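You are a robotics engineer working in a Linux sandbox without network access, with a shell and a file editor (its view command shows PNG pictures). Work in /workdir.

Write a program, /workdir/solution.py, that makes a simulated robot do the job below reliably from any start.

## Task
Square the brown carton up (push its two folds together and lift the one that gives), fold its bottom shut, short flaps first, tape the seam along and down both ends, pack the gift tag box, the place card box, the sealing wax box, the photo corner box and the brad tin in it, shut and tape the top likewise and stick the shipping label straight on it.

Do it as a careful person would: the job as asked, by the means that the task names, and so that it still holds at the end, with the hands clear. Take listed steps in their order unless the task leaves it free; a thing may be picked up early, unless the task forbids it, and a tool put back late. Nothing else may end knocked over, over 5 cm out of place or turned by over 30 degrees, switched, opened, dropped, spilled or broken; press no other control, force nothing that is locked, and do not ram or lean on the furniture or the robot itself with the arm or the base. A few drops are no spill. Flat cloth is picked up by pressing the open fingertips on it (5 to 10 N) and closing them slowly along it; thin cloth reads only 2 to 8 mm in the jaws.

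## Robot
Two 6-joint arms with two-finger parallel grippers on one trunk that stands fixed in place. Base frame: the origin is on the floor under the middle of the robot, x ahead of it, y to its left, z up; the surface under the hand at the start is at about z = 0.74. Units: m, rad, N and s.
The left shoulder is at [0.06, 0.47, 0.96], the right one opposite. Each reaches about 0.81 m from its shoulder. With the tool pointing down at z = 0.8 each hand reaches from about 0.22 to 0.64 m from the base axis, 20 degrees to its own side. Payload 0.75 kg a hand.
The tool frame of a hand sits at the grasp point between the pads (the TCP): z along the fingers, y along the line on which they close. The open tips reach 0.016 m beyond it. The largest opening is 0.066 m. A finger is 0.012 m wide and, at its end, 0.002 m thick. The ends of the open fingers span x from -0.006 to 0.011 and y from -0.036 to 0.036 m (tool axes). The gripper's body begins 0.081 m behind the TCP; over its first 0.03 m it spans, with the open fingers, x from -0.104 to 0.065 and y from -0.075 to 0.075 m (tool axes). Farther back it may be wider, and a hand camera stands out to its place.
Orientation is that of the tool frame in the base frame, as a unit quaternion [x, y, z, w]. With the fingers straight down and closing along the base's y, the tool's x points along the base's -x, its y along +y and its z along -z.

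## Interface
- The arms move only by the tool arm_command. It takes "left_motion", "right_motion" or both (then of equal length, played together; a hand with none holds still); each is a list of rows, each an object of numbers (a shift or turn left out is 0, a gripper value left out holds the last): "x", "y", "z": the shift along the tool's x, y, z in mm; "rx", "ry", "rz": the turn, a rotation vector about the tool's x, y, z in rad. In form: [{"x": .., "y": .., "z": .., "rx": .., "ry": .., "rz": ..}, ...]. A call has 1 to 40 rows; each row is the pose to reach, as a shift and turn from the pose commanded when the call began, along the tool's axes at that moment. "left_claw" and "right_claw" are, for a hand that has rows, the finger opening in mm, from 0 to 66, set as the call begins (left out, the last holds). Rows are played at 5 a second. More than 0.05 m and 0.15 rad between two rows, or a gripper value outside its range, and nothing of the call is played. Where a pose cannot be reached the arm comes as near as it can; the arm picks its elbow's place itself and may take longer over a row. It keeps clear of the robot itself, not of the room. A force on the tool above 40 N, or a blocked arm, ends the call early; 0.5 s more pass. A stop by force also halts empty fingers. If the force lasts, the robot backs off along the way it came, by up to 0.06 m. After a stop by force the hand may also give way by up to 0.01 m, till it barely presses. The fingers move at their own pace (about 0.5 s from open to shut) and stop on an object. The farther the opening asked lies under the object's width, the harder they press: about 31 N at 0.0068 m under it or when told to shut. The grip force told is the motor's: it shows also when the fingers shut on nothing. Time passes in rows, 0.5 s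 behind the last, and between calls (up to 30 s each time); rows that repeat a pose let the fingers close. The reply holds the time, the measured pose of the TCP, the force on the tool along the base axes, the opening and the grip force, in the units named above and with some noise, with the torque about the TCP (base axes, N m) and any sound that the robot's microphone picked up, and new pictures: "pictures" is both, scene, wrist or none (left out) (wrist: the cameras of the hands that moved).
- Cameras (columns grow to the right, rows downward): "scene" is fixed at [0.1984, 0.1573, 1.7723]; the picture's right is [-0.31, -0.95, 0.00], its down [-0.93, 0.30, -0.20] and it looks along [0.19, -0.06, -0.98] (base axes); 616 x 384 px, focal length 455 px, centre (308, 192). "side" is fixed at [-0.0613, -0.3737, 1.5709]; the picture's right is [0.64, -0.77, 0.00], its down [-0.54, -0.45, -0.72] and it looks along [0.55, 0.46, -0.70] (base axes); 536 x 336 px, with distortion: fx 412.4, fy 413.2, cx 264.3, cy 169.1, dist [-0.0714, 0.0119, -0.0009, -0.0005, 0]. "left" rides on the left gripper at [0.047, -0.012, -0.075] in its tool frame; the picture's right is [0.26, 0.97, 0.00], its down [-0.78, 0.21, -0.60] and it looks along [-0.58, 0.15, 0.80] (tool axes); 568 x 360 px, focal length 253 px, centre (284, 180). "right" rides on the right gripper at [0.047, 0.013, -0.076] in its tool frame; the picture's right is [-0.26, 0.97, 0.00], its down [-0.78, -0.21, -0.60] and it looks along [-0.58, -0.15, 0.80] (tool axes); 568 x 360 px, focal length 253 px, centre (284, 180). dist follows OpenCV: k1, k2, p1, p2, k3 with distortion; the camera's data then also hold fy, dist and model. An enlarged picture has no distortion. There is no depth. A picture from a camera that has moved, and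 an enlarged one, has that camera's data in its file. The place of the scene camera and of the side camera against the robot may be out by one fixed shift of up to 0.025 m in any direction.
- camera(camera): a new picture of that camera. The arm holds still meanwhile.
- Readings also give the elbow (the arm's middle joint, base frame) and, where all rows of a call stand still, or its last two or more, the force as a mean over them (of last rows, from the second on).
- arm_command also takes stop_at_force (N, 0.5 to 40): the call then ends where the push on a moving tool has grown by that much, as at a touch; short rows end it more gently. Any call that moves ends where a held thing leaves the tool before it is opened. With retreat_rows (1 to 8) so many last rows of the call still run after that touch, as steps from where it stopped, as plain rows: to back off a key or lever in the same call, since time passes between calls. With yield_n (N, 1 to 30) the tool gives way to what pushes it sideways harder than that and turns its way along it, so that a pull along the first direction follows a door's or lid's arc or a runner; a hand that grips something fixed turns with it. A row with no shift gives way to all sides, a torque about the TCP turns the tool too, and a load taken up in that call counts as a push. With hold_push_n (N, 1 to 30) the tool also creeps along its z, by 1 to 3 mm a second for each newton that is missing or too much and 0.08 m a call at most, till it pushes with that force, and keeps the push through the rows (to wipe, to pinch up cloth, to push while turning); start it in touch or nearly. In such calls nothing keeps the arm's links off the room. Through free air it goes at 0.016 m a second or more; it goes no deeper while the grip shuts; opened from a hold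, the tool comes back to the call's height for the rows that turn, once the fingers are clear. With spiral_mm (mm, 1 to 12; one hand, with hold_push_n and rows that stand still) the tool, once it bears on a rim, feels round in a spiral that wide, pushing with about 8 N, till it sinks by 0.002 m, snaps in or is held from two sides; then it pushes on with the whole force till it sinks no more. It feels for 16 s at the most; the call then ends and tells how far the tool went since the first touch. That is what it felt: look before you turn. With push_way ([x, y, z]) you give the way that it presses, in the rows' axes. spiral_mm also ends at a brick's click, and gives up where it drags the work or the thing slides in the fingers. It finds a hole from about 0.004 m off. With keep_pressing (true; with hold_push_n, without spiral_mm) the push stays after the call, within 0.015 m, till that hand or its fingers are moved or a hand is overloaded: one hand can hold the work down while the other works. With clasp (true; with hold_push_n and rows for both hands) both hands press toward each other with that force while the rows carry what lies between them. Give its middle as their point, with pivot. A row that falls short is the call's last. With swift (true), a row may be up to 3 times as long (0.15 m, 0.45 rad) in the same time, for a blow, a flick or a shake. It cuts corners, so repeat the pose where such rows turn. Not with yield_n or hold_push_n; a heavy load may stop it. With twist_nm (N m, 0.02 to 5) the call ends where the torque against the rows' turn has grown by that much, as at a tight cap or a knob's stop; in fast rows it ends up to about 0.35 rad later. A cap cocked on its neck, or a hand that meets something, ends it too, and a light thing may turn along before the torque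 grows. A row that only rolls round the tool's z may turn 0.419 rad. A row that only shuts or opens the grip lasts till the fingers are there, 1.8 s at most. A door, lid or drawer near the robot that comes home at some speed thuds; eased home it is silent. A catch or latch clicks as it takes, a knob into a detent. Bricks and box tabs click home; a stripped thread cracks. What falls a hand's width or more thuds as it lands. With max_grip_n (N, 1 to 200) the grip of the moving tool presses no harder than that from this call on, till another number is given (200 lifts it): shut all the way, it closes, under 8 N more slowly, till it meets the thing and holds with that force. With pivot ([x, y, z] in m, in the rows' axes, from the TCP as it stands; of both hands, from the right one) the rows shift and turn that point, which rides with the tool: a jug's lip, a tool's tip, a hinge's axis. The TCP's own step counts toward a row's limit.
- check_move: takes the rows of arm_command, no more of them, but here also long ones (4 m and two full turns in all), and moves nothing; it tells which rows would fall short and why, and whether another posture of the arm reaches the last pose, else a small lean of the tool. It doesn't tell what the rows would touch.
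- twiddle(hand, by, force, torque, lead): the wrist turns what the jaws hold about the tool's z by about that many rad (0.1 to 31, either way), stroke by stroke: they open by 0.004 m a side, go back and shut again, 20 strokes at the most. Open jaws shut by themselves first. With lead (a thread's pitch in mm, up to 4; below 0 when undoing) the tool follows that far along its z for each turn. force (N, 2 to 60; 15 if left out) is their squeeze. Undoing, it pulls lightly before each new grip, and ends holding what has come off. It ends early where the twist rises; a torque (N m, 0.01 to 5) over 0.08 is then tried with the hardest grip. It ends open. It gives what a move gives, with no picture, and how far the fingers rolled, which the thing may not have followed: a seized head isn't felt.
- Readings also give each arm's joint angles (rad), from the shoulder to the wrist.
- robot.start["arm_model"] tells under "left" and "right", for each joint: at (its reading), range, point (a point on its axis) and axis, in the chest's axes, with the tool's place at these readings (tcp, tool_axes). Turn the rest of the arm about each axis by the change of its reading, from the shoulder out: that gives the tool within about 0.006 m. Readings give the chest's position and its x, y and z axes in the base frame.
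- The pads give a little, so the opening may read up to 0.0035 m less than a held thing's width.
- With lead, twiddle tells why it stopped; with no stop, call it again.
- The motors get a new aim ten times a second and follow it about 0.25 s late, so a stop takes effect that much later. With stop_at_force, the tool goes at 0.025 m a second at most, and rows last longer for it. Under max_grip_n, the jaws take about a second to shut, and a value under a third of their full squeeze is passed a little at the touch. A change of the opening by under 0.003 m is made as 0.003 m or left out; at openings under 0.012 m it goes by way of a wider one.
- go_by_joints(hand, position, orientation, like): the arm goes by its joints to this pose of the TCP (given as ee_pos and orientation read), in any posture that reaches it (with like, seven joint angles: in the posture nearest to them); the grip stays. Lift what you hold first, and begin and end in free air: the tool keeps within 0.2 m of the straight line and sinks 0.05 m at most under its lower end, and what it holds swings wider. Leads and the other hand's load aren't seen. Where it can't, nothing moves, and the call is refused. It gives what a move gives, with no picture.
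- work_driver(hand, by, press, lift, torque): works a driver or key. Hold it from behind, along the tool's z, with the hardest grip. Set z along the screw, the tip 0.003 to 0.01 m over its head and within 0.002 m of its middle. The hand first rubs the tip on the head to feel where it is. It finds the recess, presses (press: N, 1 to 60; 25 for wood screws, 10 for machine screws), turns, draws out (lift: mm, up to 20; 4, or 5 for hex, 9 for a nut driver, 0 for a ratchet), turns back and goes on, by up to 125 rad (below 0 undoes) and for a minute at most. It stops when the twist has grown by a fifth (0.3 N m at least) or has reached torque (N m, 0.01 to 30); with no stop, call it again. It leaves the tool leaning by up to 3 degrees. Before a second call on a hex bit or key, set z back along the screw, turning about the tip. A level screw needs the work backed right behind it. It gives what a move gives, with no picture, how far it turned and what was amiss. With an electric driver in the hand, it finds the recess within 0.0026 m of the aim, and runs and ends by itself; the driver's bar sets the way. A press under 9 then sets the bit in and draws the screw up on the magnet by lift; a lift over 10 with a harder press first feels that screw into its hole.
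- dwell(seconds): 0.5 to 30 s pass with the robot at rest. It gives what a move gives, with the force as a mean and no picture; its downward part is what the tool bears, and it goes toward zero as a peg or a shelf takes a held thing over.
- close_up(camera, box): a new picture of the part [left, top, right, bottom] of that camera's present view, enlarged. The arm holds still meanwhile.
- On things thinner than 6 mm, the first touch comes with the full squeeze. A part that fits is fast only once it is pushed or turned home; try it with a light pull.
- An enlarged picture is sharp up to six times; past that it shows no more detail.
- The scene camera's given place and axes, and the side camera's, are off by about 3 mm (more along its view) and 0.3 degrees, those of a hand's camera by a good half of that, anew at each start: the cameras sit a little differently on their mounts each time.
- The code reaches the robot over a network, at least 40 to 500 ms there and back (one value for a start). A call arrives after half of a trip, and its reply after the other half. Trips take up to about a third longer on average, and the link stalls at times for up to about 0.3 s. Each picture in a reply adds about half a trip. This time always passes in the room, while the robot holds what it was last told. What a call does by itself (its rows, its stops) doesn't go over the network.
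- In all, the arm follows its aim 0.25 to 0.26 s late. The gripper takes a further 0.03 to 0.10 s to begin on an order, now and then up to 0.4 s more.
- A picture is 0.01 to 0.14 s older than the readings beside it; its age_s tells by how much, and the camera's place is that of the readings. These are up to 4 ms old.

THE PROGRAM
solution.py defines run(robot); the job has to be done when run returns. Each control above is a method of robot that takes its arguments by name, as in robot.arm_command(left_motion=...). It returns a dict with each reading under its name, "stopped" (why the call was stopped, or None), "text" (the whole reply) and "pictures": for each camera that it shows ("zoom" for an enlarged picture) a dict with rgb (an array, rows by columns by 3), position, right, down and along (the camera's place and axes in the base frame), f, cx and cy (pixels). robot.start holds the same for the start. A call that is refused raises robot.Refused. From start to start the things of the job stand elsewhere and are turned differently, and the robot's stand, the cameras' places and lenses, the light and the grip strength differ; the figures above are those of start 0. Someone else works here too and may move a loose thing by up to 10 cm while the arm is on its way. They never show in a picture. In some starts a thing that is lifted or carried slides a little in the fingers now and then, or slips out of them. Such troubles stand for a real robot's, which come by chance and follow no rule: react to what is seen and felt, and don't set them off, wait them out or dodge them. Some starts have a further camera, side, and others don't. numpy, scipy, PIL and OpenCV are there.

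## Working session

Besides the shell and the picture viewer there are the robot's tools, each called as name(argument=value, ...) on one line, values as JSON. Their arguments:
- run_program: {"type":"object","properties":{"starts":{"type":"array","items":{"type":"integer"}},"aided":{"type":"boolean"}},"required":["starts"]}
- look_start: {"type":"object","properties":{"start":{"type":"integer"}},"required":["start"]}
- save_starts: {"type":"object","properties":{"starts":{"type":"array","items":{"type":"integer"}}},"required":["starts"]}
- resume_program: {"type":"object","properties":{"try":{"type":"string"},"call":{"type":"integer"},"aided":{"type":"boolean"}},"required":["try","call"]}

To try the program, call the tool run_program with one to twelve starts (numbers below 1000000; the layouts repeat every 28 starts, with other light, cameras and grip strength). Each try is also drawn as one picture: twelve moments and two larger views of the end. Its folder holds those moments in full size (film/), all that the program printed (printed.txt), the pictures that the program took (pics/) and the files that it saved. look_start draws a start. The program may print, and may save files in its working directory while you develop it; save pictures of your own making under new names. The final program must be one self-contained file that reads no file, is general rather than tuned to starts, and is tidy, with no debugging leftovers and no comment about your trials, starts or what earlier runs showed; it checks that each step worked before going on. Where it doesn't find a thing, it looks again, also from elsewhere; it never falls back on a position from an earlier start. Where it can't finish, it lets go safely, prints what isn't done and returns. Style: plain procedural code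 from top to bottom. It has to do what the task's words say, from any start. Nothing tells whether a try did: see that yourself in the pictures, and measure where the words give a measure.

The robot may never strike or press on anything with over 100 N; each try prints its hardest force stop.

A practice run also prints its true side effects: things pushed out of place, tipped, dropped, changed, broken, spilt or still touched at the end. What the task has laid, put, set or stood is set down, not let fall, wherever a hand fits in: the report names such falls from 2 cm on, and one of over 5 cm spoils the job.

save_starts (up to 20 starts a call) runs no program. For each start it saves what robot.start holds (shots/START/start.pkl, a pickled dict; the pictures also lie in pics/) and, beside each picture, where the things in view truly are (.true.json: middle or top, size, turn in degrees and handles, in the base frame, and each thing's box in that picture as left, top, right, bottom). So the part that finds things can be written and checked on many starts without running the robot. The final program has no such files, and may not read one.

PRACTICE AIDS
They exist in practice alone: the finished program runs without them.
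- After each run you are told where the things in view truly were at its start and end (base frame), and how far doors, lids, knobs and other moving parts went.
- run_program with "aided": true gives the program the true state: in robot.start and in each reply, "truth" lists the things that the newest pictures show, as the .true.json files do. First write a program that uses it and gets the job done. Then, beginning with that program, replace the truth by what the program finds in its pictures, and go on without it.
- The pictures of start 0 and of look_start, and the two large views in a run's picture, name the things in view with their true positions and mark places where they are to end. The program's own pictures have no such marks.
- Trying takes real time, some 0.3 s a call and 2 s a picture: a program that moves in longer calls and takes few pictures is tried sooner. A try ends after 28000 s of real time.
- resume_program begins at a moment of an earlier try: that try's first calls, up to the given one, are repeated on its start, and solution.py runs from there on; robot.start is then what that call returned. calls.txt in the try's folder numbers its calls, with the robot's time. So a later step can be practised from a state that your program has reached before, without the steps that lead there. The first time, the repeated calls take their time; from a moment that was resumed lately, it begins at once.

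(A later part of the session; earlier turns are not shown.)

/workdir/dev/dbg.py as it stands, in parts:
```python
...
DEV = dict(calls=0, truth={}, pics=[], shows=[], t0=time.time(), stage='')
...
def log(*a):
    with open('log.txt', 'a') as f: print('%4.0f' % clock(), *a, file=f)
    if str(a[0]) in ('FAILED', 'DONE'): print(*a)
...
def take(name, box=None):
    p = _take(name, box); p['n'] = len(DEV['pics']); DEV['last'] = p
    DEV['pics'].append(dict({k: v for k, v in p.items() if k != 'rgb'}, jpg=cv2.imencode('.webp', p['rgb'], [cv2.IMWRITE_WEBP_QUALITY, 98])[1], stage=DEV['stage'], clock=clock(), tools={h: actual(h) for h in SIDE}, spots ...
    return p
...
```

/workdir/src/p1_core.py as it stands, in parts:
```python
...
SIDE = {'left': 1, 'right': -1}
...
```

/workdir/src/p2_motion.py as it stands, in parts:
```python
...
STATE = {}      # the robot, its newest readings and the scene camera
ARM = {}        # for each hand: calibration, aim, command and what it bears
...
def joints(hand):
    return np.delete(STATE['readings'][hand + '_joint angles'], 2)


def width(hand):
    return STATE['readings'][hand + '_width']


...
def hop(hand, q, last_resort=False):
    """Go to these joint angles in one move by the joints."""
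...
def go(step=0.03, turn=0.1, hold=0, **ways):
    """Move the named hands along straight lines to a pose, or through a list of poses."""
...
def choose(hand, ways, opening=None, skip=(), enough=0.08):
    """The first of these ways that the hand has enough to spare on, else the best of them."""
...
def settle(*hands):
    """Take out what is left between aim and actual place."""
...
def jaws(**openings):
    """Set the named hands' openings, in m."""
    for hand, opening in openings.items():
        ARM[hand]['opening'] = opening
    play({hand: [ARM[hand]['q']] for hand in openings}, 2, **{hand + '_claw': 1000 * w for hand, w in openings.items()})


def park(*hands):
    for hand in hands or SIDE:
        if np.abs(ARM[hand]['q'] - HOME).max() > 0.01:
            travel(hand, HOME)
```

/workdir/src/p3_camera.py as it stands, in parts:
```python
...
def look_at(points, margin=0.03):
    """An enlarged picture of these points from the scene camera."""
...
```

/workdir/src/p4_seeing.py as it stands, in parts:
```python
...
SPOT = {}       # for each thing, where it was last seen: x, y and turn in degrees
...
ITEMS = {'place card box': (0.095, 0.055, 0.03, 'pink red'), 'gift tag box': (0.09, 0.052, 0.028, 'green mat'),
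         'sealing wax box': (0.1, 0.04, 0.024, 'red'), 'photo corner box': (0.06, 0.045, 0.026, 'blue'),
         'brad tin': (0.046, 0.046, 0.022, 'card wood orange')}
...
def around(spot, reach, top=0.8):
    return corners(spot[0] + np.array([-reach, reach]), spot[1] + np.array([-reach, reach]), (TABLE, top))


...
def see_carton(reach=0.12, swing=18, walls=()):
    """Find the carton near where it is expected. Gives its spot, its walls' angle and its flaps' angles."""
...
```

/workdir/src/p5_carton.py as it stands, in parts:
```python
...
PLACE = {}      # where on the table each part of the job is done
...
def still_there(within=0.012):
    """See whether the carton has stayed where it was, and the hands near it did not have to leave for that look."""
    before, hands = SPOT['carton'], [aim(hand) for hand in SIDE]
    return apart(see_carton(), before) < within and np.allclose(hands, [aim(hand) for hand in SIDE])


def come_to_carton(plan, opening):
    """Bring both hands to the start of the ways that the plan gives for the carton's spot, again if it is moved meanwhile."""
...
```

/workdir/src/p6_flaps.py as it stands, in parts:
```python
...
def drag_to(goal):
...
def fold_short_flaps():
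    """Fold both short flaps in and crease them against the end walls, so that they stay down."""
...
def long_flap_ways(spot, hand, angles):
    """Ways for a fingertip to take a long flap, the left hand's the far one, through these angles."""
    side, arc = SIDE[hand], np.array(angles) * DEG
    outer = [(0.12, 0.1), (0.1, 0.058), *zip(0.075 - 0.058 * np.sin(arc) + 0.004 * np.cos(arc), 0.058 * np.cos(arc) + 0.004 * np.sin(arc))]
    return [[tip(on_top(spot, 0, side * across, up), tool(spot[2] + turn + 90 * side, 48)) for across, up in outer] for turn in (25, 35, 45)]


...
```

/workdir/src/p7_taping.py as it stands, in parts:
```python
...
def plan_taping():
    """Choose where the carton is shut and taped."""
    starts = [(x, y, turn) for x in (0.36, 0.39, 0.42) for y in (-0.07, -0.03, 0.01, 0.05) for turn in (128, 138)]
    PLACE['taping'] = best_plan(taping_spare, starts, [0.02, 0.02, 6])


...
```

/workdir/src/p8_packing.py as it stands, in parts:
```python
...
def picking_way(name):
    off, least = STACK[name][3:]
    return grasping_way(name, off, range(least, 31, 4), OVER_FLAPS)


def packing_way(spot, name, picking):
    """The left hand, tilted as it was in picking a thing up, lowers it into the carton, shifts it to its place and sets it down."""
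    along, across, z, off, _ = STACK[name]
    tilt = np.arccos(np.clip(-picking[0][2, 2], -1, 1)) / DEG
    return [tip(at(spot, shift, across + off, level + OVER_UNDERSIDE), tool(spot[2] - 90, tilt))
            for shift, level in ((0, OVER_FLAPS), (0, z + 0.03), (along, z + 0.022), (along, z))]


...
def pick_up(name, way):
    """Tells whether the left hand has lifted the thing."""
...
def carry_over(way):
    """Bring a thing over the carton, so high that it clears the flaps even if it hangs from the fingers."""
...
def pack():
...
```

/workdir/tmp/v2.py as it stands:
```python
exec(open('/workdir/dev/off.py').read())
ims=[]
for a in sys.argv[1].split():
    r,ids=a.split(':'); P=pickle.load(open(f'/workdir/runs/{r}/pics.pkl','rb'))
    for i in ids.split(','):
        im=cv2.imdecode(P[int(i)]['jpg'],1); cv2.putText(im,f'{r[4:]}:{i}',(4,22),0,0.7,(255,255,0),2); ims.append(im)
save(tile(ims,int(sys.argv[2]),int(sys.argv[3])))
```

View /workdir/tmp/a.png

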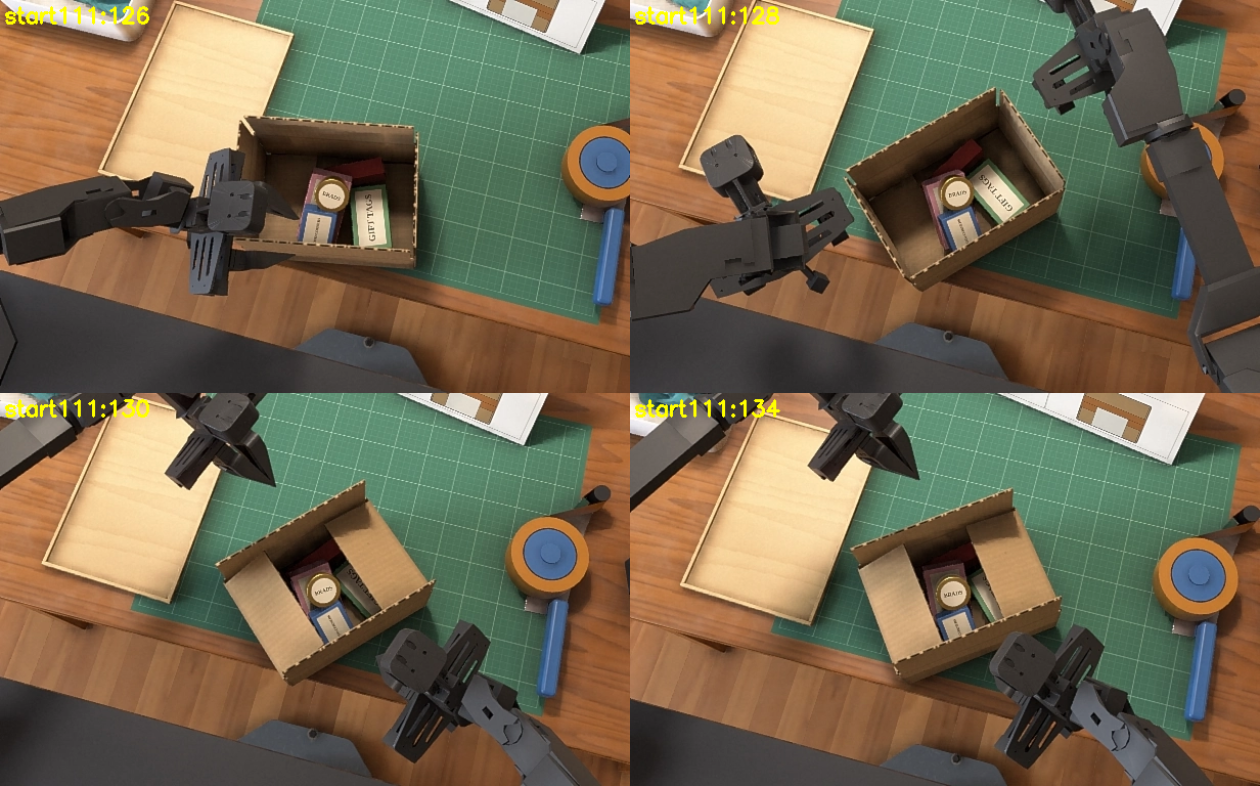

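```bash
cd /workdir && cat src/p8*.py
```

```text
# ------------------------------------------------------------------ packing

# The things are stacked in the middle, where the short flaps don't reach when they are creased. For each: its place along
# and across the carton, the height of its underside when let go, how far from its middle it is held, and the hand's least tilt.
STACK = {'gift tag box': (-0.023, 0.012, 0.758, 0.025, 18), 'sealing wax box': (0.031, 0.009, 0.76, 0.028, 18),
         'place card box': (-0.003, 0.005, 0.783, 0.027, 10), 'photo corner box': (-0.002, -0.022, 0.811, 0.02, 0),
         'brad tin': (-0.002, 0.035, 0.811, 0, 0)}
OVER_UNDERSIDE, OVER_FLAPS = 0.008, 0.945


def opening_for(name):
    return min(0.066, ITEMS[name][1] + 0.016)


def grasping_way(name, off, tilts, lifted):
    """The left hand comes down on a thing, so far beyond its middle and as little tilted as can be, and lifts it to this height."""
    spot = SPOT[name]
    turns = (0, -25, 25, -50, 50, -75, 75) if name == 'brad tin' else spot[2] + np.array([0, -180, 180])
    ways = [[tip(np.r_[spot[:2], z + OVER_UNDERSIDE] + off * heading(turn), tool(turn, tilt))
             for z in (TRAY_FLOOR + 0.08, TRAY_FLOOR, lifted)] for tilt in tilts for turn in sorted(turns, key=abs)]
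    return choose('left', ways, opening_for(name), (name, 'tray', 'table'), 0.04)


def picking_way(name):
    off, least = STACK[name][3:]
    return grasping_way(name, off, range(least, 31, 4), OVER_FLAPS)


def packing_way(spot, name, picking):
    """The left hand, tilted as it was in picking a thing up, lowers it into the carton, shifts it to its place and sets it down."""
    along, across, z, off, _ = STACK[name]
    tilt = np.arccos(np.clip(-picking[0][2, 2], -1, 1)) / DEG
    return [tip(at(spot, shift, across + off, level + OVER_UNDERSIDE), tool(spot[2] - 90, tilt))
            for shift, level in ((0, OVER_FLAPS), (0, z + 0.03), (along, z + 0.022), (along, z))]


def make_room(names):
    """See that the carton stands where the left hand reaches into it, but is not in its way at the things."""
    pickings = {name: picking_way(name) for name in names}
    hands = np.vstack([apply(way[1], hand_points('left', 0.066)) for way in pickings.values()])

    def margins(spot):
        return ([ease('left', packing_way(spot, name, way)[::3])[0] for name, way in pickings.items()]
                + [4 * floor_room(spot), 2 * (spot[0] - STATE['mat'][0] + 0.18), 0.25 - 0.005 * abs(spot[2] - 90),
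                   5 * distance(hands, spot, LENGTH / 2, BREADTH / 2, 0.915) - 0.02, spare('left', drag_way([spot]), 0.04, ('carton',))])

    now = min(margins(SPOT['carton'][:3]))
    if now < 0.03:
        starts = [(x, SPOT['tray'][1] - y, turn) for x in (0.36, 0.4) for y in (0.23, 0.26, 0.29, 0.32, 0.36) for turn in (75, 90, 105)]
        goal = best_plan(margins, starts, [0.02, 0.02, 6])
        if min(margins(goal)) < 0.035 and len(names) > 1:
            make_room(names[:-1])
        elif min(margins(goal)) > now + 0.015:
            drag_to(goal)


def holds(name):
    return abs(width('left') - ITEMS[name][1] + 0.001) < 0.005


def pick_up(name, way):
    """Tells whether the left hand has lifted the thing."""
    over, down, up = STATE['picking'] = way
    approach('left', way, opening_for(name))
    if not still_in_view(name, 'left'):
        return False
    go(0.015, left=down)
    settle('left')
    if not blocked('left'):
        jaws(left=0)
    if holds(name):
        go(0.02, left=up)
    if not holds(name):
        jaws(left=opening_for(name))
        go(left=up)
        return False
    del BLOCKS[name]
    ARM['left']['held'] = apply(inverse(down) @ placed(SPOT[name]), shape_of(name)[0][0][1])
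    return True


def put_thing_down():
    name = STATE['to pack'][0]
    over, down, up = STATE['picking']
    approach('left', [up, down])
    go(0.015, left=down)
    ARM['left']['held'] = np.zeros((0, 3))
    jaws(left=opening_for(name))
    go(left=up)
    remember(name, SPOT[name])


def bring_back(name):
    """Fetch a thing that has got too far off to be packed from there, and set it down where it first lay."""
    way = grasping_way(name, 0, (35, 45, 55), 0.8)
    if pick_up(name, way):
        back = placed(STATE['first spots'][name], 0.004) @ inverse(placed(SPOT[name]))
        STATE['picking'], SPOT[name] = [back @ T for T in way], STATE['first spots'][name]
        put_thing_down()


def search_thing(name):
    """Find a thing to pack that may have fallen, however it has come to rest."""
    def best(pictures, guess, reach):
        fits = {}
        for REST[name] in ITEM_RESTS:
            fits[REST[name]] = fit(name, pictures, guess, reach, 180)
        REST[name] = max(fits, key=lambda rest: fits[rest][2])
        return fits[REST[name]][:2]

    first = STATE['first spots'][name]
    for step in None, (0, 0), (0, -0.1), (0.1, 0), (-0.1, 0), tuple(see_carton()[:2] - first[:2]):
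        spot = best([look_down(first[:2] + step) if step else look_at(around(first, 0.25), 0)], first, 0.3)[0]
        BLOCKS[name] = [part_of(spot, 0, 0, 0.05, 0.05, 0.85)]
        near = look_down(spot)
        park()
        spot, match = best([look_at(around(spot, 0.1), 0), near], spot, 0.05)
        if match > 0.22:
            return remember(name, spot)
    raise Failed(f'the {name} is not to be seen')


def topple(name):
    """Push over a thing that stands on its side or end, to where there is room for it."""
    (spot, a, b, top), skip = BLOCKS[name][0], (name, 'tray', 'table')
    middle = np.r_[spot[:2], top - 0.009]

    def worth(way):
        fallen = corners((-a, 0, a), way * (b + np.linspace(0, top - TRAY_FLOOR, 5)), (TRAY_FLOOR,))
        free = min(clearance(apply(placed(spot), fallen), skip), clearance(middle[None] - way * (b + 0.02) * heading(spot[2] + 90), skip))
        return min(free, 0.005) + 0.002 * way * np.sign((STATE['first spots'][name] - spot)[:2] @ heading(spot[2] + 90)[:2]) + 0.001 * way

    toward = max((1, -1), key=worth) * heading(spot[2] + 90)
    nudge('left', middle - (b + 0.015) * toward, 0.05 * toward, name)


def carry_over(way):
    """Bring a thing over the carton, so high that it clears the flaps even if it hangs from the fingers."""
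    start = ease('left', way)[1]
    if start is None:
        raise Failed('the left hand cannot reach into the carton')
    for q in ARM['left']['q'], start:
        travel('left', q - [0, 0.16, 0, 0, 0, 0])
    return start


def pack_one(name):
    """Put one thing into the carton. Tells whether it got there."""
    if not pick_up(name, picking_way(name)):
        return False
    over, *down = way = packing_way(see_carton(), name, STATE['picking'])
    start = carry_over(way)
    if not holds(name):
        ARM['left']['held'] = np.zeros((0, 3))
        return False
    if not still_there(0.016):
        raise Failed('the carton has been moved')
    hop('left', start)
    go(0.015, left=down)
    settle('left')
    if holds(name) and actual('left')[2, 3] - aim('left')[2, 3] > 0.018:
        go(0.02, left=way[-2::-1])
        raise Failed(f'the {name} does not go down into the carton')
    ARM['left']['held'] = np.zeros((0, 3))
    jaws(left=min(0.066, ITEMS[name][1] + 0.008))
    go(0.02, left=way[-2::-1])
    return True


def pack():
    left = STATE.setdefault('to pack', list(STACK))
    STATE.setdefault('first spots', dict(SPOT))
    for _ in range(len(left) + 8):
        park()
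        name, before = left[0], STATE.get('tried')
        STATE['tried'] = name
        if name == before:
            search_thing(name)
        else:
            look_for(name, swing=88)
        if distance(np.r_[SPOT[name][:2], TABLE][None], *BLOCKS['carton'][0]) < -0.015:
            del BLOCKS[left.pop(0)]
        elif 'label' not in REST[name]:
            topple(name)
        elif ease('left', picking_way(name))[0] < -0.03:
            bring_back(name)
        else:
            make_room(left)
            if pack_one(name):
                left.pop(0)
        if not left:
            park()
            return see_carton()
    raise Failed(f'the {left[0]} could not be packed')


# ------------------------------------------------------------------ the label

def pinching(spot, z, turn, tilt, roll=0, back=0.0):
    """The right hand's fingertips above and below the near right corner of a label at this spot and height."""
    corner = apply(placed(spot, z), [-0.048 - 0.002 * (turn > 80), -0.022, 0])
    return tip(corner - back * heading(spot[2] + turn), tool(spot[2] + turn, tilt, roll - 90))


def label_place(spot):
    return np.r_[at(spot, 0, -0.015, 0)[:2], spot[2] - 180]


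def laying_way(place, turn, flip):
    """The label comes down with its hanging end held up, and is levelled as it lands. Then the open fingers are drawn off it."""
    return [pinching(place, on_top(place, 0, 0, up)[2], turn, 65, flip + roll, back) for up, roll, back in
            ((0.12, 0, 0), (0.08, -25, 0), (0.045, -20, 0), (0.025, -10, 0), (0.008, 0, 0), (0.012, 0, 0.05), (0.1, 0, 0.06))]


def dab(spot, along, across):
    """The left hand's fingertips on the label."""
    return tip(on_top(spot, along, across - 0.015, 0.002), tool(-80, 40))


def peeling_ways(spot):
    """Ways to pinch the label and draw it off its feeder, by the fingers' angle to its length, the hand's roll and its tilt."""
    drawn = np.r_[spot[:2] + 0.02 * heading(spot[2])[:2], spot[2]]
    stations = (spot, 0.1, 0.035), (spot, 0, 0.032), (spot, 0, 0), (spot, 0.02, 0), (drawn, 0.06, 0), (drawn, 0.2, 0)
    turns = [turn for turn in (65, 75) if room('right', laying_way(label_place(SPOT['carton']), turn, 0), 0.012, ('carton',)) > 0.012]
    return {(turn, flip, tilt): [pinching(place, LABEL_HEIGHT + up, turn, tilt, flip, back) for place, up, back in stations]
            for flip in (0, 180) for turn in turns + [85] for tilt in (70, 65, 60)}


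def label_on_feeder():
    picture = look_at(around(SPOT['label'], 0.1, LABEL_HEIGHT), 0)
    face = corners(np.arange(-0.05, 0.05, 0.005), np.arange(-0.03, 0.03, 0.005), (LABEL_HEIGHT,))
    return sample(picture, share(picture, 'white'), apply(placed(SPOT['label']), face)).mean() > 0.5


def peel_label():
    """Take the label off its feeder. Gives the angle between the fingers and the label's length, and the hand's roll."""
    for _ in range(4):
        look_for('label')
        spot = SPOT['label']
        ways = peeling_ways(spot)
        tried = STATE.setdefault('pinches tried', [])
        way = choose('right', [way for key, way in ways.items() if key[:2] not in tried[-1:]], 0.02, ('feeder',), 0.22)
        tried.append(next(key[:2] for key, option in ways.items() if option is way))
        approach('right', way, 0.02)
        go(0.02, right=way[1])
        settle('right')
        if blocked('right'):
            raise Failed('something is in the way beside the label')
        look_for('label', reach=0.03, swing=8)
        if apart(SPOT['label'], spot) > 0.008:
            go(right=way[0])
        else:
            go(0.008, right=way[2])
            settle('right')
            jaws(right=0)
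            go(0.01, right=way[3:])
            if not label_on_feeder():
                hanging = corners((-0.057, 0.057), (-0.038, 0.038), (-0.03, 0))
                ARM['right']['held'] = apply(inverse(way[2]) @ placed(spot, LABEL_HEIGHT), hanging)
                return tried[-1]
        park('right')
    raise Failed('the label could not be taken')


def lay_label(turn, flip):
    """Lay the label on the carton. The left hand holds it there while the right one lets go."""
    spot = see_carton()
    over, *down, out, away = way = laying_way(label_place(spot), turn, flip)
    approach('right', way)
    if not still_there(0.03):
        raise Failed('the carton has been moved')
    expect_carton('upright', spot)
    go(0.02, right=down[0])
    settle('right')
    ARM['right']['held'] = np.zeros((0, 3))
    try:
        go(0.006, right=down[1:])
        hold = dab(spot, -0.025, 0.015)
        approach('left', [shifted(hold, 0.06 * Z + 0.04 * Y), hold], 0)
        press('left', hold, 8)
    finally:
        jaws(right=0.012)
    go(0.005, right=out)
    go(right=away)
    hop('right', ARM['right']['q'] - [0.6, 0.1, 0, 0, 0, 0])
    park('right')
    rise('left', by=0.02)


def smooth_label():
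    """Press the label down from its middle outward."""
    spot = SPOT['carton']
    if gap(aim('left'), dab(spot, 0, 0))[0] > 0.08:
        spot = see_carton()
        approach('left', [shifted(dab(spot, 0, 0), up * Z) for up in (0.06, 0)], 0)
    for along, across in [(0, 0)] + [(along, across) for along in (-0.022, 0.022, -0.046, 0.046) for across in (0.026, -0.026)]:
        press('left', dab(spot, along, across), 6)
        rise('left', by=0.02)
    rise('left', by=0.06)
    park()


def stick_label():
    """The carton is first turned so that the hand that lays the label keeps clear of the trunk."""
    if 'pinch' not in STATE:
        see_carton()
        swing_to(np.r_[max(PLACE['taping'][0], 0.39), PLACE['taping'][1], 165])
        STATE['pinch'] = peel_label()
    if len(ARM['right']['held']):
        lay_label(*STATE['pinch'])
    smooth_label()
    place = label_place(see_carton())
    seen, match = find('stuck label', look_at(around(place, 0.12, 0.85), 0), place, 0.04, 24)
    if match < LABEL_MATCH or abs(seen[2] - place[2]) > 5:
        STATE['doubts'].append('the label does not seem to be straight on the carton')
```

```bash
cd /workdir && ./mc 157_start111; sed -n '586,600p;620,636p' runs/157_start111/calls.txt | cut -c1-260; cat src/p2*.py | sed -n 1,365p
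```

```text
look_round:43 square_up:43 stand_on_top:120 fold_shut:137 lay_strip:185 turn_round:265 lay_strip2:300 stand_upright:378 pack:427 fold_shut2:551
586 987.1 s go_by_joints
587 987.3 s close_up
588 990.0 s go_by_joints
589 992.8 s go_by_joints
590 994.1 s arm_command
591 994.3 s close_up
592 995.9 s arm_command
593 999.4 s arm_command
594 1000.3 s go_by_joints
595 1001.2 s go_by_joints
596 1002.9 s arm_command
597 1005.7 s go_by_joints
598 1007.4 s arm_command
599 1009.9 s go_by_joints
600 1019.4 s go_by_joints
620 1053.5 s go_by_joints
621 1056.4 s go_by_joints
622 1057.7 s arm_command
623 1057.9 s close_up
624 1059.5 s arm_command
625 1062.8 s arm_command
626 1063.8 s go_by_joints
627 1064.7 s go_by_joints
628 1066.4 s arm_command
629 1069.2 s go_by_joints
630 1071.0 s arm_command
631 1073.5 s go_by_joints
632 1082.8 s go_by_joints
633 1084.8 s go_by_joints
634 1086.2 s arm_command
635 1086.4 s close_up
636 1086.9 s close_up


# ------------------------------------------------------------------ the arms

STATE = {}      # the robot, its newest readings and the scene camera
ARM = {}        # for each hand: calibration, aim, command and what it bears
BLOCKS = {}     # for each thing, the boxes that the hands keep clear of

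HOME = np.array([-0.85, -0.3, 2.0, 0.0, 1.25, 0.0])
STIFFNESS = np.array([110, 106, 150, 30, 60, 20.])
# A joint's lag in degrees: constant, per N m of weight, friction, and friction per N m.
LAG = np.array([[0.05, 0, 0.15, 0], [0.2, 0.1, 0.5, 0.068], [0.15, 0.025, 0.4, 0.016],
                [0, 0.2, 0.2, 0], [0, 0.2, 0.22, 0], [0, 0, 0.25, 0]])
LAG_SPREAD = np.array([[0.1, 0, 0.05, 0], [0.2, 0.06, 0.1, 0.015], [0.2, 0.04, 0.1, 0.01],
                       [0.15, 0.2, 0.08, 0], [0.15, 0.2, 0.08, 0], [0.2, 0, 0.1, 0]])
FINGERTIP = np.array([0, 0, 0.016])
NO_FORCE = (FINGERTIP, np.zeros(3))


def call(control, **arguments):
    reply = getattr(STATE['robot'], control)(**arguments)
    STATE['readings'].update(reply)
    return reply


def joints(hand):
    return np.delete(STATE['readings'][hand + '_joint angles'], 2)


def width(hand):
    return STATE['readings'][hand + '_width']


def actual(hand):
    """Where the tool truly is: the joint readings, put right by the calibration."""
    return forward(hand, joints(hand) + ARM[hand]['offset'])


def fingertip(hand):
    return apply(actual(hand), FINGERTIP)


def aim(hand):
    return forward(hand, ARM[hand]['q'])


def begin(robot):
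    STATE.update(robot=robot, readings=dict(robot.start), doubts=[])
    for hand in SIDE:
        q = joints(hand)
        ARM[hand] = dict(offset=np.zeros(6), q=q, way=np.zeros(6), bias=np.zeros(6), lag=LAG.copy(), seen=[],
                         command=nominal(hand, q), load=NO_FORCE, push=NO_FORCE, held=np.zeros((0, 3)), opening=0.066)
    BLOCKS['table'] = [((0.9, 0, 0), 0.8, 2.0, TABLE)]
    BLOCKS['trunk'] = [((-0.2, 0, 0), 0.37, 0.62, 0.833)] + [((*s[:2], 0), 0.075, 0.075, 1.0) for s in SHOULDER.values()]


def distance(points, spot, a, b, top):
    """The least distance of the points from a box that stands at a spot, with this half length, half width and top."""
    p = (points - [spot[0], spot[1], top]) @ rot(Z, spot[2] * DEG)
    d = np.c_[np.abs(p[:, 0]) - a, np.abs(p[:, 1]) - b, p[:, 2]]
    return (np.linalg.norm(np.maximum(d, 0), axis=1) + np.minimum(d.max(1), 0)).min()


def clearance(points, skip=()):
    """The least distance of the points from the known things."""
    return min(distance(points, *box) for name, boxes in BLOCKS.items() if name not in skip for box in boxes)


def room(hand, poses, opening=None, skip=()):
    """The least clearance of a hand, with what it holds, over these poses."""
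    points = np.vstack([hand_points(hand, ARM[hand]['opening'] if opening is None else opening), ARM[hand]['held']])
    return clearance(np.vstack([apply(T, points) for T in poses]), skip)


def sag(hand, way):
    """How far the fingertips sink for each metre that they are held back while pushing this way."""
    points, axes, T = links(hand, ARM[hand]['q'])
    levers = np.cross(axes, apply(T, FINGERTIP) - points)
    give = levers.T @ (levers @ way / STIFFNESS)
    return give[2] / (give @ way)


def torques(hand, q):
    """The joint torques from the arm's own weight, and those from what the hand bears and pushes."""
    points, axes, T = links(hand, q)

    def of(p, force):
        return np.einsum('ij,ij->i', np.cross(p - points, force), axes)

    own = (of(points[0] + 0.7 * (points[2] - points[0]), -7.8 * Z) * [1, 1, 0, 0, 0, 0]
           + of((points[2] + points[3]) / 2, -10.9 * Z) * [1, 1, 1, 0, 0, 0] + of(apply(T, [-0.013, 0, -0.115]), -11 * Z))
    return own, sum(of(apply(T, p), -force) for p, force in (ARM[hand]['load'], ARM[hand]['push']))


def lag_terms(hand):
    arm = ARM[hand]
    own, outer = torques(hand, arm['q'])
    return np.c_[np.ones(6), own, -arm['way'], -arm['way'] * np.abs(own + outer)], outer / STIFFNESS


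def command_for(hand, q):
    """Take q as the new aim and give the joint angles to ask for, allowing for sag, friction and pushing."""
    arm = ARM[hand]
    arm['way'] = np.clip(arm['way'] + (q - arm['q']) / (0.25 * DEG), -1, 1)
    arm['q'] = q
    terms, give = lag_terms(hand)
    return q - arm['offset'] - (terms * arm['lag']).sum(1) * DEG - give + arm['bias']


def learn_lag(hand, before, asked):
    """Refit the lag of the joints that have just made a free move."""
    arm = ARM[hand]
    if arm['push'][1].any():
        return
    q = joints(hand)
    terms, give = lag_terms(hand)
    error = (q - asked - give) / DEG
    usable = (np.abs(q - before) > 0.7 * DEG) & (np.abs(arm['way']) > 0.99) & (np.abs(error - (terms * arm['lag']).sum(1)) < 1.5)
    usable[[3, 5]] &= abs(q[4]) > 0.3
    arm['seen'] = arm['seen'][-99:] + [(terms * usable[:, None], error * usable)]
    weight = 4 * 0.97 ** np.arange(len(arm['seen']))[::-1]
    for j in range(6):
        A = np.array([t[j] for t, _ in arm['seen']])
        left = (np.array([e[j] for _, e in arm['seen']]) - A @ LAG[j]) * weight
        A = A * LAG_SPREAD[j] * weight[:, None]
        arm['lag'][j] = LAG[j] + LAG_SPREAD[j] * np.linalg.solve(A.T @ A + np.eye(4), A.T @ left)


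def push(hand, force, at=FINGERTIP):
    """From the next move on, the hand presses with this force at this point of the tool."""
    ARM[hand]['push'] = (np.asarray(at, float), np.asarray(force, float))


def hop(hand, q, last_resort=False):
    """Go to these joint angles in one move by the joints."""
    arm = ARM[hand]
    kept, before = dict(arm), joints(hand)
    arm['bias'] = np.zeros(6)
    asked = np.clip(command_for(hand, q), LIMITS[:, 0] + 0.01, LIMITS[:, 1] - 0.01)
    T = nominal(hand, asked)
    try:
        reply = call('go_by_joints', hand=hand, position=T[:3, 3].tolist(), like=np.insert(asked, 2, 0).tolist(),
                     orientation=Rotation.from_matrix(T[:3, :3]).as_quat().tolist())
    except STATE['robot'].Refused:
        arm.update(kept)
        if np.abs(q - arm['q']).max() < 0.3:
            if last_resort:
                raise Failed(f'the {hand} arm found no way') from None
            return play({hand: np.linspace(arm['q'], q, 5)[1:]})
        hop(hand, (arm['q'] + q) / 2, last_resort)
        return hop(hand, q, last_resort)
    arm['command'] = T
    if reply['stopped']:
        halted(hand)
        if 'held thing' not in reply['stopped']:
            raise Failed(reply['stopped'])
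        return hop(hand, q, last_resort)
    learn_lag(hand, before, asked)


def halted(hand):
    """After a stop, the aim is where the arm has come to."""
    q = joints(hand)
    ARM[hand].update(q=q + ARM[hand]['offset'], way=np.zeros(6), command=nominal(hand, q))


def travel(hand, goal, skip=()):
    """Go to these joint angles through free air, raising the arm on the way as far as it needs."""
    start = ARM[hand]['q']
    ways = []
    for lift in (0, 0.15, 0.3, 0.5, 0.7):
        up = np.array([0, lift, 0, 0, 0, 0])
        stops = [start, start - up, goal - up, goal] if lift else [start, goal]
        path = np.vstack([np.linspace(a, b, int(np.abs(b - a).max() / 0.08) + 2) for a, b in zip(stops, stops[1:])])
        free = room(hand, [forward(hand, q) for q in path], skip=skip)
        ways.append((free - 0.01 * lift, stops))
        if free > min(0.04, room(hand, [aim(hand), forward(hand, goal)], skip=skip) - 0.004):
            break
    stops = max(ways, key=lambda way: way[0])[1]
    for a, b in zip(stops, stops[1:]):
        for q in np.linspace(a, b, int(np.abs(b - a).max() / 1.8) + 2)[1:]:
            hop(hand, q)


def play(paths, hold=0, **options):
    """Follow joint paths of equal length by rows, with one hand or both."""
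    paths = {hand: list(path) + [path[-1]] * hold for hand, path in paths.items()}
    before = {hand: joints(hand) for hand in paths}
    rows = {hand: [ARM[hand]['command']] for hand in paths}
    count = len(next(iter(paths.values())))
    for i in range(count):
        asked = {hand: command_for(hand, path[i]) for hand, path in paths.items()}
        ends = {hand: nominal(hand, q) for hand, q in asked.items()}
        n = 1 + int(max(np.max(np.divide(gap(rows[hand][-1], T), (0.048, 0.145))) for hand, T in ends.items()))
        for hand, T in ends.items():
            rows[hand] += [between(rows[hand][-1], T, (k + 1) / n) for k in range(n)]
    for first in range(1, len(next(iter(rows.values()))), 40):
        motions = {}
        for hand in paths:
            steps = [inverse(ARM[hand]['command']) @ T for T in rows[hand][first:first + 40]]
            motions[hand + '_motion'] = [dict(zip(('x', 'y', 'z', 'rx', 'ry', 'rz'),
                                                  np.r_[1000 * D[:3, 3], turn_of(D[:3, :3])].tolist())) for D in steps]
        reply = call('arm_command', **motions, **options)
        for hand in paths:
            ARM[hand]['command'] = rows[hand][first:first + 40][-1]
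        STATE['sounds'] = STATE.get('sounds', '') + ' '.join(s for s in reply['text'].split('\n') if s.startswith('heard'))
        if reply['stopped'] or 'short by' in reply['text']:
            return carry_on(paths, reply['stopped'], options)
    for hand in paths:
        learn_lag(hand, before[hand], asked[hand])


def carry_on(paths, stopped, options):
    """After a call has ended early: give up if a hand met something, else take up the paths again."""
    for hand in paths:
        halted(hand)
    if stopped and 'held thing' not in stopped:
        for hand in paths:
            push(hand, np.zeros(3))
            hop(hand, ARM[hand]['q'], True)
        raise Failed(stopped)
    apart = sum(np.array([np.add(*gap(aim(hand), forward(hand, q))) for q in path]) for hand, path in paths.items())
    nearest_row = min(int(np.argmin(apart)) + 1, len(apart) - 1)
    for hand, path in paths.items():
        hop(hand, path[nearest_row], True)
    if nearest_row + 1 < len(apart):
        play({hand: path[nearest_row + 1:] for hand, path in paths.items()}, **options)


def trace(starts, ways, step=0.03, turn=0.1):
    """Joint paths, in time with each other, along straight lines through the poses of each hand."""
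    count = max(len(way) for way in ways.values())
    ways = {hand: [forward(hand, starts[hand])] + list(way) + [way[-1]] * (count - len(way)) for hand, way in ways.items()}
    paths = {hand: [starts[hand]] for hand in ways}
    for i in range(count):
        n = 1 + int(max(np.max(np.divide(gap(way[i], way[i + 1]), (step, turn))) for way in ways.values()) - 1e-3)
        for hand, way in ways.items():
            for k in range(n):
                paths[hand].append(nearest(hand, between(way[i], way[i + 1], (k + 1) / n), paths[hand][-1]))
    return {hand: np.array(path[1:]) for hand, path in paths.items()}


def go(step=0.03, turn=0.1, hold=0, **ways):
    """Move the named hands along straight lines to a pose, or through a list of poses."""
    ways = {hand: [way] if isinstance(way, np.ndarray) else way for hand, way in ways.items()}
    paths = trace({hand: ARM[hand]['q'] for hand in ways}, ways, step, turn)
    for hand, path in paths.items():
        if min(slack(q - ARM[hand]['offset']) for q in path) < 0:
            raise Failed(f'a joint of the {hand} arm would come to its end')
    play(paths, hold)


def together(stations):
    """Turn a list of {hand: pose} into {hand: list of poses}."""
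    return {hand: [station[hand] for station in stations] for hand in stations[0]}


def ease(hand, way):
    """The best posture to begin this way in, and how well the arm gets through it: below 0, it doesn't."""
    stretch = 6 * (0.598 - max(np.linalg.norm(wrist_of(T) - SHOULDER[hand]) for T in way))
    options = []
    for start in postures(hand, way[0]):
        try:
            path = trace({hand: start}, {hand: way}, 0.06, 0.25)[hand]
        except Failed:
            break
        score = min(min(slack(q - ARM[hand]['offset']) for q in path) - 0.04, np.abs(path[:, 4]).min() - 0.15, stretch, 0.25)
        options.append((score - 0.003 * np.abs(start - ARM[hand]['q']).max(), start))
    return max(options, key=lambda option: option[0], default=(min(stretch, -0.04), None))


def spare(hand, way, opening=None, skip=()):
    """How much a hand has to spare on this way, in its joints and in room: below 0, it doesn't get through."""
    return min(ease(hand, way)[0], 8 * room(hand, way, opening, skip))


def choose(hand, ways, opening=None, skip=(), enough=0.08):
    """The first of these ways that the hand has enough to spare on, else the best of them."""
    rated = []
    for way in ways:
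        rated.append((spare(hand, way, opening, skip), way))
        if rated[-1][0] >= enough:
            break
    return max(rated, key=lambda option: option[0])[1]


def best_plan(margins, starts, steps):
    """The values that leave the most to spare in all the margins, searched from the best of the starts."""
    def tightness(x):
        return np.log(np.exp(-np.clip(margins(x), -2, 2) / 0.02).sum())

    start = np.array(min(starts, key=tightness), float)
    simplex = start + np.vstack([np.zeros(len(steps)), np.diag(steps)])
    return minimize(tightness, start, method='Nelder-Mead', options=dict(initial_simplex=simplex, maxfev=25 * len(steps))).x


def approach(hand, way, opening=None, skip=()):
    """Travel to the first of these poses, in a posture from which the others can be reached."""
    start = ease(hand, way)[1]
    if start is None:
        raise Failed(f'the {hand} hand cannot reach {np.round(way[0][:3, 3], 2)}')
    travel(hand, start, skip)
    if opening is not None:
        jaws(**{hand: opening})


def blocked(hand):
    """Whether the hand has come to rest on something on its way down."""
    return actual(hand)[2, 3] - aim(hand)[2, 3] > 0.009


def settle(*hands):
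    """Take out what is left between aim and actual place."""
    for _ in range(3):
        off = [hand for hand in hands if gap(actual(hand), aim(hand))[0] > 0.0015 and not blocked(hand)]
        if not off:
            return
        for hand in off:
            arm = ARM[hand]
            error = arm['q'] - joints(hand) - arm['offset']
            error = np.clip(error, -DEG, DEG) * (np.abs(error) > 0.1 * DEG)
            arm['bias'] = arm['bias'] + error
            arm['way'] = np.where(error != 0, np.sign(error), arm['way'])
        play({hand: [ARM[hand]['q']] for hand in off})


def let_down(step, **goals):
    """Come down to these poses; the last few millimetres by the shoulders alone, which stop the most exactly.

    A hand that hardly follows has come to rest on something, and is not pressed on it."""
    def lower(hand, by):
        ARM[hand]['bias'] = ARM[hand]['bias'] + np.eye(6)[1] * by / np.linalg.norm((goals[hand][:3, 3] - SHOULDER[hand])[:2])

    def over(hand):
        return (fingertip(hand) - apply(goals[hand], FINGERTIP))[2]

    for hand in goals:
        lower(hand, -0.003)
    go(step, **goals)
    high = list(goals)
    for _ in range(3):
        steps = {hand: min(over(hand), 0.005) for hand in high if 0.0006 < over(hand) < 0.008}
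        if not steps:
            return
        before = {hand: over(hand) for hand in steps}
        for hand, by in steps.items():
            lower(hand, by)
        play({hand: [ARM[hand]['q']] for hand in steps})
        for hand, by in steps.items():
            if by > 0.002 and before[hand] - over(hand) < 0.3 * by:
                lower(hand, -by)
                high.remove(hand)


def jaws(**openings):
    """Set the named hands' openings, in m."""
    for hand, opening in openings.items():
        ARM[hand]['opening'] = opening
    play({hand: [ARM[hand]['q']] for hand in openings}, 2, **{hand + '_claw': 1000 * w for hand, w in openings.items()})


def park(*hands):
    for hand in hands or SIDE:
        if np.abs(ARM[hand]['q'] - HOME).max() > 0.01:
            travel(hand, HOME)
```

```bash
cd /workdir && cat > tmp/extra.py <<'E'
def experiment():
    DEV['stage'] = 'fold_shut2'
    plan_taping(); drag_to(PLACE['taping']); fold_short_flaps(); park(); see_carton()
    ways = come_to_carton(lambda spot: {hand: choose(hand, long_flap_ways(spot, hand, range(0, 96, 5)), 0, ('carton',), 0.05) for hand in SIDE}, 0)
    go(0.02, **{hand: way[1] for hand, way in ways.items()})
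    for k in range(2, 20, 3):
        go(0.01, **{hand: way[k:k+3] for hand, way in ways.items()})
        log(k, *[np.round(joints(h), 2) for h in SIDE])
        look_at(around(SPOT['carton'], 0.15, 0.88), 0); take('left')
E
./mk
```

```text
(no output)
```

resume_program(try="157_start111", call=551)

```text
start 111: the program crashed; ended at 1004 s after 47 calls; force stops 1, the hardest at 40 N; side effects: order carton back top is still touched; order carton front top is still touched; picture: runs/158_start111/film.png
truly, at the start (base frame, m): brown carton middle [0.476, 0.025, 0.742], turned -91.0 degrees; gift tag box middle [0.568, 0.329, 0.759], turned -96.0 degrees; brown carton inside top [0.434, 0.026, 0.818], turned -91.0 degrees; place card box middle [0.564, 0.24, 0.76], turned -90.0 degrees; sealing wax box middle [0.434, 0.336, 0.757], turned -90.0 degrees; photo corner box middle [0.455, 0.245, 0.758], turned -96.0 degrees; brad tin middle [0.375, 0.248, 0.756], turned -93.0 degrees; shipping label middle [0.493, -0.509, 0.815], turned -73.0 degrees; order tray middle [0.482, 0.288, 0.745], turned -93.0 degrees; brown carton left bottom flap middle [0.394, 0.062, 0.748], turned to 0.0 degrees (shut 90.0, open 0.0); brown carton back bottom flap middle [0.386, -0.123, 0.751], turned to 0.0 degrees (shut 90.0, open 0.0); brown carton left wall middle [0.477, 0.06, 0.748], turned to 2.0 degrees (shut 90.0, open 0.0); brown carton front bottom flap middle [0.39, 0.027, 0.742], turned to 0.0 degrees (shut 90.0, open 0.0); brown carton back wall middle [0.473, -0.125, 0.751], turned to 178.0 degrees (shut 90.0, open 0.0); brown carton left top flap middle [0.559, 0.058, 0.748], turned to 0.0 degrees (shut 90.0, open 0.0); brown carton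 front top flap middle [0.562, 0.023, 0.742], turned to 0.0 degrees (shut 90.0, open 0.0)
truly, at the end (base frame, m): brown carton middle [0.353, -0.047, 0.79], turned 128.0 degrees; gift tag box middle [0.431, -0.044, 0.761], turned -43.0 degrees; brown carton inside top [0.414, 0.0, 0.748], turned 128.0 degrees; place card box middle [0.406, 0.017, 0.782], turned -60.0 degrees; sealing wax box middle [0.463, 0.024, 0.766], turned 134.0 degrees; photo corner box middle [0.367, -0.01, 0.788], turned -52.0 degrees; brad tin middle [0.411, 0.011, 0.813], turned -65.0 degrees; shipping label middle [0.493, -0.509, 0.815], turned -73.0 degrees; brown carton front top flap middle [0.356, -0.045, 0.876], turned to 4.3 degrees (shut 90.0, open 0.0); brown carton back top flap middle [0.471, 0.048, 0.876], turned to 3.6 degrees (shut 90.0, open 0.0); brown carton back wall middle [0.473, 0.05, 0.79], turned to 91.0 degrees (shut 90.0, open 0.0); brown carton right top flap middle [0.365, 0.063, 0.853], turned to 60.2 degrees (shut 90.0, open 0.0); brown carton left top flap middle [0.459, -0.058, 0.844], turned to 74.6 degrees (shut 90.0, open 0.0); brown carton front bottom flap middle [0.383, -0.024, 0.742], turned to 90.0 degrees (shut 90.0, open 0.0); brown carton back bottom flap middle [0.443, 0.026, 0.742], turned to 90.0 degrees (shut 90.0, open 0.0); brown carton left wall middle [0.482, -0.087, 0.79], turned to 89.0 degrees (shut 90.0, open 0.0)
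truly, parts that move: brown carton left bottom flap turns from 90 (shut) to 0 (open) degrees: 0 at the start, 0 to 159.6 on the way, 89.7 at the end; brown carton back bottom flap turns from 90 (shut) to 0 (open) degrees: 0 at the start, -1.5 to 90.5 on the way, 90 at the end; brown carton left wall turns from 90 (shut) to 0 (open) degrees: 2 at the start, 2 to 124.7 on the way, 89 at the end; brown carton front bottom flap turns from 90 (shut) to 0 (open) degrees: 0 at the start, -1.5 to 90.4 on the way, 90 at the end; brown carton back wall turns from 90 (shut) to 0 (open) degrees: 178 at the start, 55.3 to 178 on the way, 91 at the end; brown carton left top flap turns from 90 (shut) to 0 (open) degrees: 0 at the start, 0 to 127.2 on the way, 74.6 at the end; brown carton front top flap turns from 90 (shut) to 0 (open) degrees: 0 at the start, -0.3 to 7.1 on the way, 4.3 at the end; brown carton back top flap turns from 90 (shut) to 0 (open) degrees: 0 at the start, -3 to 3.8 on the way, 3.6 at the end
Traceback (most recent call last):
  File "solution.py", line 2674, in run
    if 'experiment' in globals(): return experiment()
                                         ~~~~~~~~~~^^
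  File "solution.py", line 2696, in experiment
    go(0.01, **{hand: way[k:k+3] for hand, way in ways.items()})
    ~~^^^^^^^^^^^^^^^^^^^^^^^^^^^^^^^^^^^^^^^^^^^^^^^^^^^^^^^^^^
  File "solution.py", line 445, in go
    play(paths, hold)
    ~~~~^^^^^^^^^^^^^
  File "solution.py", line 2600, in play
    _play(paths, hold, **o)
    ~~~~~^^^^^^^^^^^^^^^^^^
  File "solution.py", line 403, in play
    return carry_on(paths, reply['stopped'], options)
  File "solution.py", line 416, in carry_on
    raise Failed(stopped)
<run_path>.Failed: stopped in row 3 (right hand): the force on the tool passed its limit at 40 N (the readings are from after the stop); the commanded pose is now the measured one
```

```bash
cd /workdir && rm tmp/extra.py; awk '($1>800 && $1<850 && $3=="l") || ($1>964 && $1<982)' runs/157_start111/moves.txt | cut -c1-130; python3 tmp/v2.py "157_start111:108,109,113,114,118,119,123,125" 4 330
```

```text
 806.1 469 l [463 336 833] err [-1.   0.  -2.4] push [0. 0. 0.] F [ 2. -1.  5.] w55.8
 808.4 471 l [463 336 753] err [-2.2 -1.4 -0.4] push [0. 0. 0.] F [ 2. -1.  4.] w55.8
 809.3 472 l [463 336 753] err [ 0.4  0.2 -0.6] push [0. 0. 0.] F [-9.  4.  3.] w55.8
 810.8 473 l [463 336 753] err [ 0.8  1.1 -0.7] push [0. 0. 0.] F [-7.  3.  3.] w39.1
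 813.6 474 l [463 336 953] err [0.1 1.7 0.8] push [0. 0. 0.] F [ 1. -0. -8.] w39.1
 822.6 480 l [409  78 768] err [ 3.9 -0.4  9.2] push [0. 0. 0.] F [-0.  2. 15.] w39.2
 823.9 481 l [409  78 768] err [5.7 1.  5.9] push [0. 0. 0.] F [ 1. -0. 10.] w48.1
 827.2 482 l [415  48 953] err [-0.7 -1.2  1. ] push [0. 0. 0.] F [ 0.  1. -7.] w48.1
 835.8 488 l [592 241 833] err [ 0.8  0.  -3.1] push [0. 0. 0.] F [-11.   5.   1.] w66.1
 838.1 490 l [592 241 753] err [-0.4  1.4 -1.9] push [0. 0. 0.] F [ 3. -2.  4.] w66.1
 839.0 491 l [592 241 753] err [-0.8 -1.1  0.4] push [0. 0. 0.] F [12. -5. -5.] w66.1
 840.5 492 l [592 241 753] err [ 0.2 -1.6  2.2] push [0. 0. 0.] F [ 2. -1.  0.] w53.3
 843.2 493 l [592 241 953] err [-1.5 -2.4 -3.4] push [0. 0. 0.] F [-13.   5.  -6.] w53.3
 965.4 573 l [266 130 950] err [ 0.4 -0.2 -0.6] push [0. 0. 0.] F [-2.  5.  0.] w66.1
 965.4 573 r [ 539 -142  951] err [-0.7  1.1 -2. ] push [0. 0. 0.] F [-6. -4.  0.] w65.9
 967.4 575 l [283 113 880] err [-0.   1.8 -1.9] push [0. 0. 0.] F [ 0. -1.  3.] w66.1
 967.4 575 r [ 521 -125  881] err [-0.4  0.4 -2.1] push [0. 0. 0.] F [3. 1. 5.] w65.9
 971.4 576 l [326  70 812] err [ 6.9 -4.8 18.2] push [0. 0. 0.] F [ 6. -7. 18.] w65.7
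 971.4 576 r [479 -82 812] err [0.8 1.4 3.7] push [0. 0. 0.] F [2. 2. 9.] w65.9
 972.3 577 r [479 -82 812] err [-2.2 -0.3 -2.9] push [0. 0. 0.] F [-6. -5.  7.] w65.9
 973.2 578 r [479 -82 812] err [-2.   1.4  0.1] push [0. 0. 0.] F [11. 13. -2.] w66.1
 974.1 579 r [479 -82 812] err [0.9 2.3 4.3] push [0. 0. 0.] F [ 1.  4. -3.] w66.1
 975.4 580 l [326  70 812] err [ 7.4 -5.5 17.1] push [0. 0. 0.] F [ 3. -4. 16.] w31.3
 975.4 580 r [479 -82 812] err [-3.6 10.3  7.7] push [0. 0. 0.] F [-7. -0. -1.] w25.2
 976.8 581 l [326  70 812] err [ 7.4 -5.4 18.1] push [0. 0. 0.] F [ 3. -4. 16.] w30.4
 976.8 581 r [479 -82 812] err [-3.5 10.5  8.3] push [0. 0. 0.] F [-12.  -2.  -1.] w25.0
 978.3 582 l [326  70 812] err [ 4.7 -4.1 16.1] push [0. 0. 0.] F [ 1. -2. 14.] w66.1
 978.3 582 r [479 -82 812] err [ 7.8 -0.2  9.2] push [0. 0. 0.] F [ 7.  6. -1.] w66.1
 980.4 583 l [326  70 950] err [-0.2  1.   0.1] push [0. 0. 0.] F [-1.  1. -6.] w66.1
 980.4 583 r [479 -82 951] err [ 5.3 -2.7  0.8] push [0. 0. 0.] F [ 0.  1. -6.] w66.1
```

View /workdir/tmp/a.png

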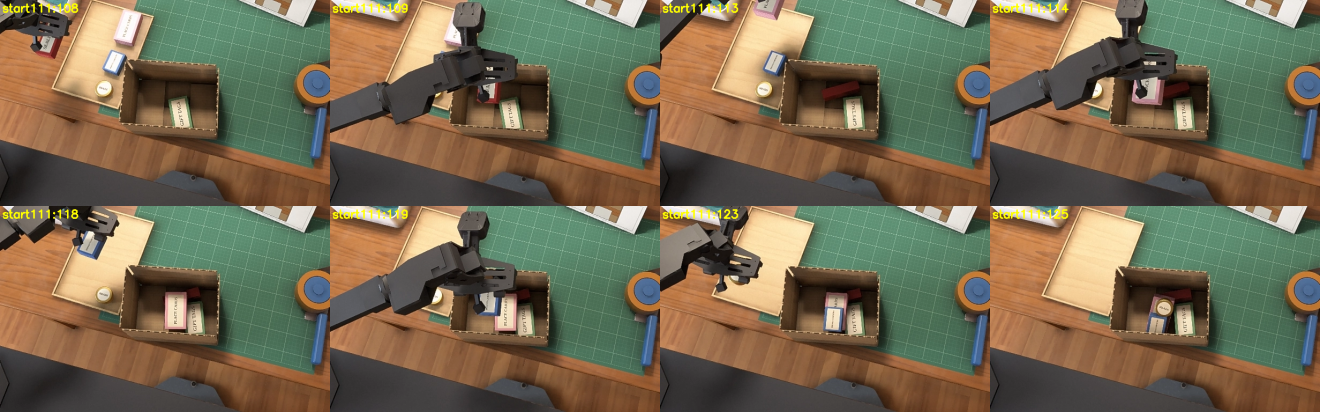

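```bash
cd /workdir && cat > tmp/extra.py <<'E'
class Enough(BaseException): pass
def pack_one(name):
    if name == 'place card box': raise Enough
    def snap(t):
        if name == 'sealing wax box':
            p = take('left'); log(t, p['n'], width('left')); take('side', [100, 60, 400, 248])
    if not pick_up(name, picking_way(name)):
        return False
    snap('lifted')
    over, *down = way = packing_way(see_carton(), name, STATE['picking'])
    start = carry_over(way)
    still_there(0.016)
    hop('left', start); snap('over')
    go(0.015, left=down)
    settle('left'); snap('down')
    ARM['left']['held'] = np.zeros((0, 3))
    jaws(left=min(0.066, ITEMS[name][1] + 0.008)); snap('open')
    go(0.02, left=way[-2:0:-1]); snap('up a bit')
    go(0.02, left=way[0]); snap('up')
    return True
def experiment():
    DEV['stage'] = 'pack'
    try: pack()
    except Enough: pass
E
./mk
```

```text
(no output)
```

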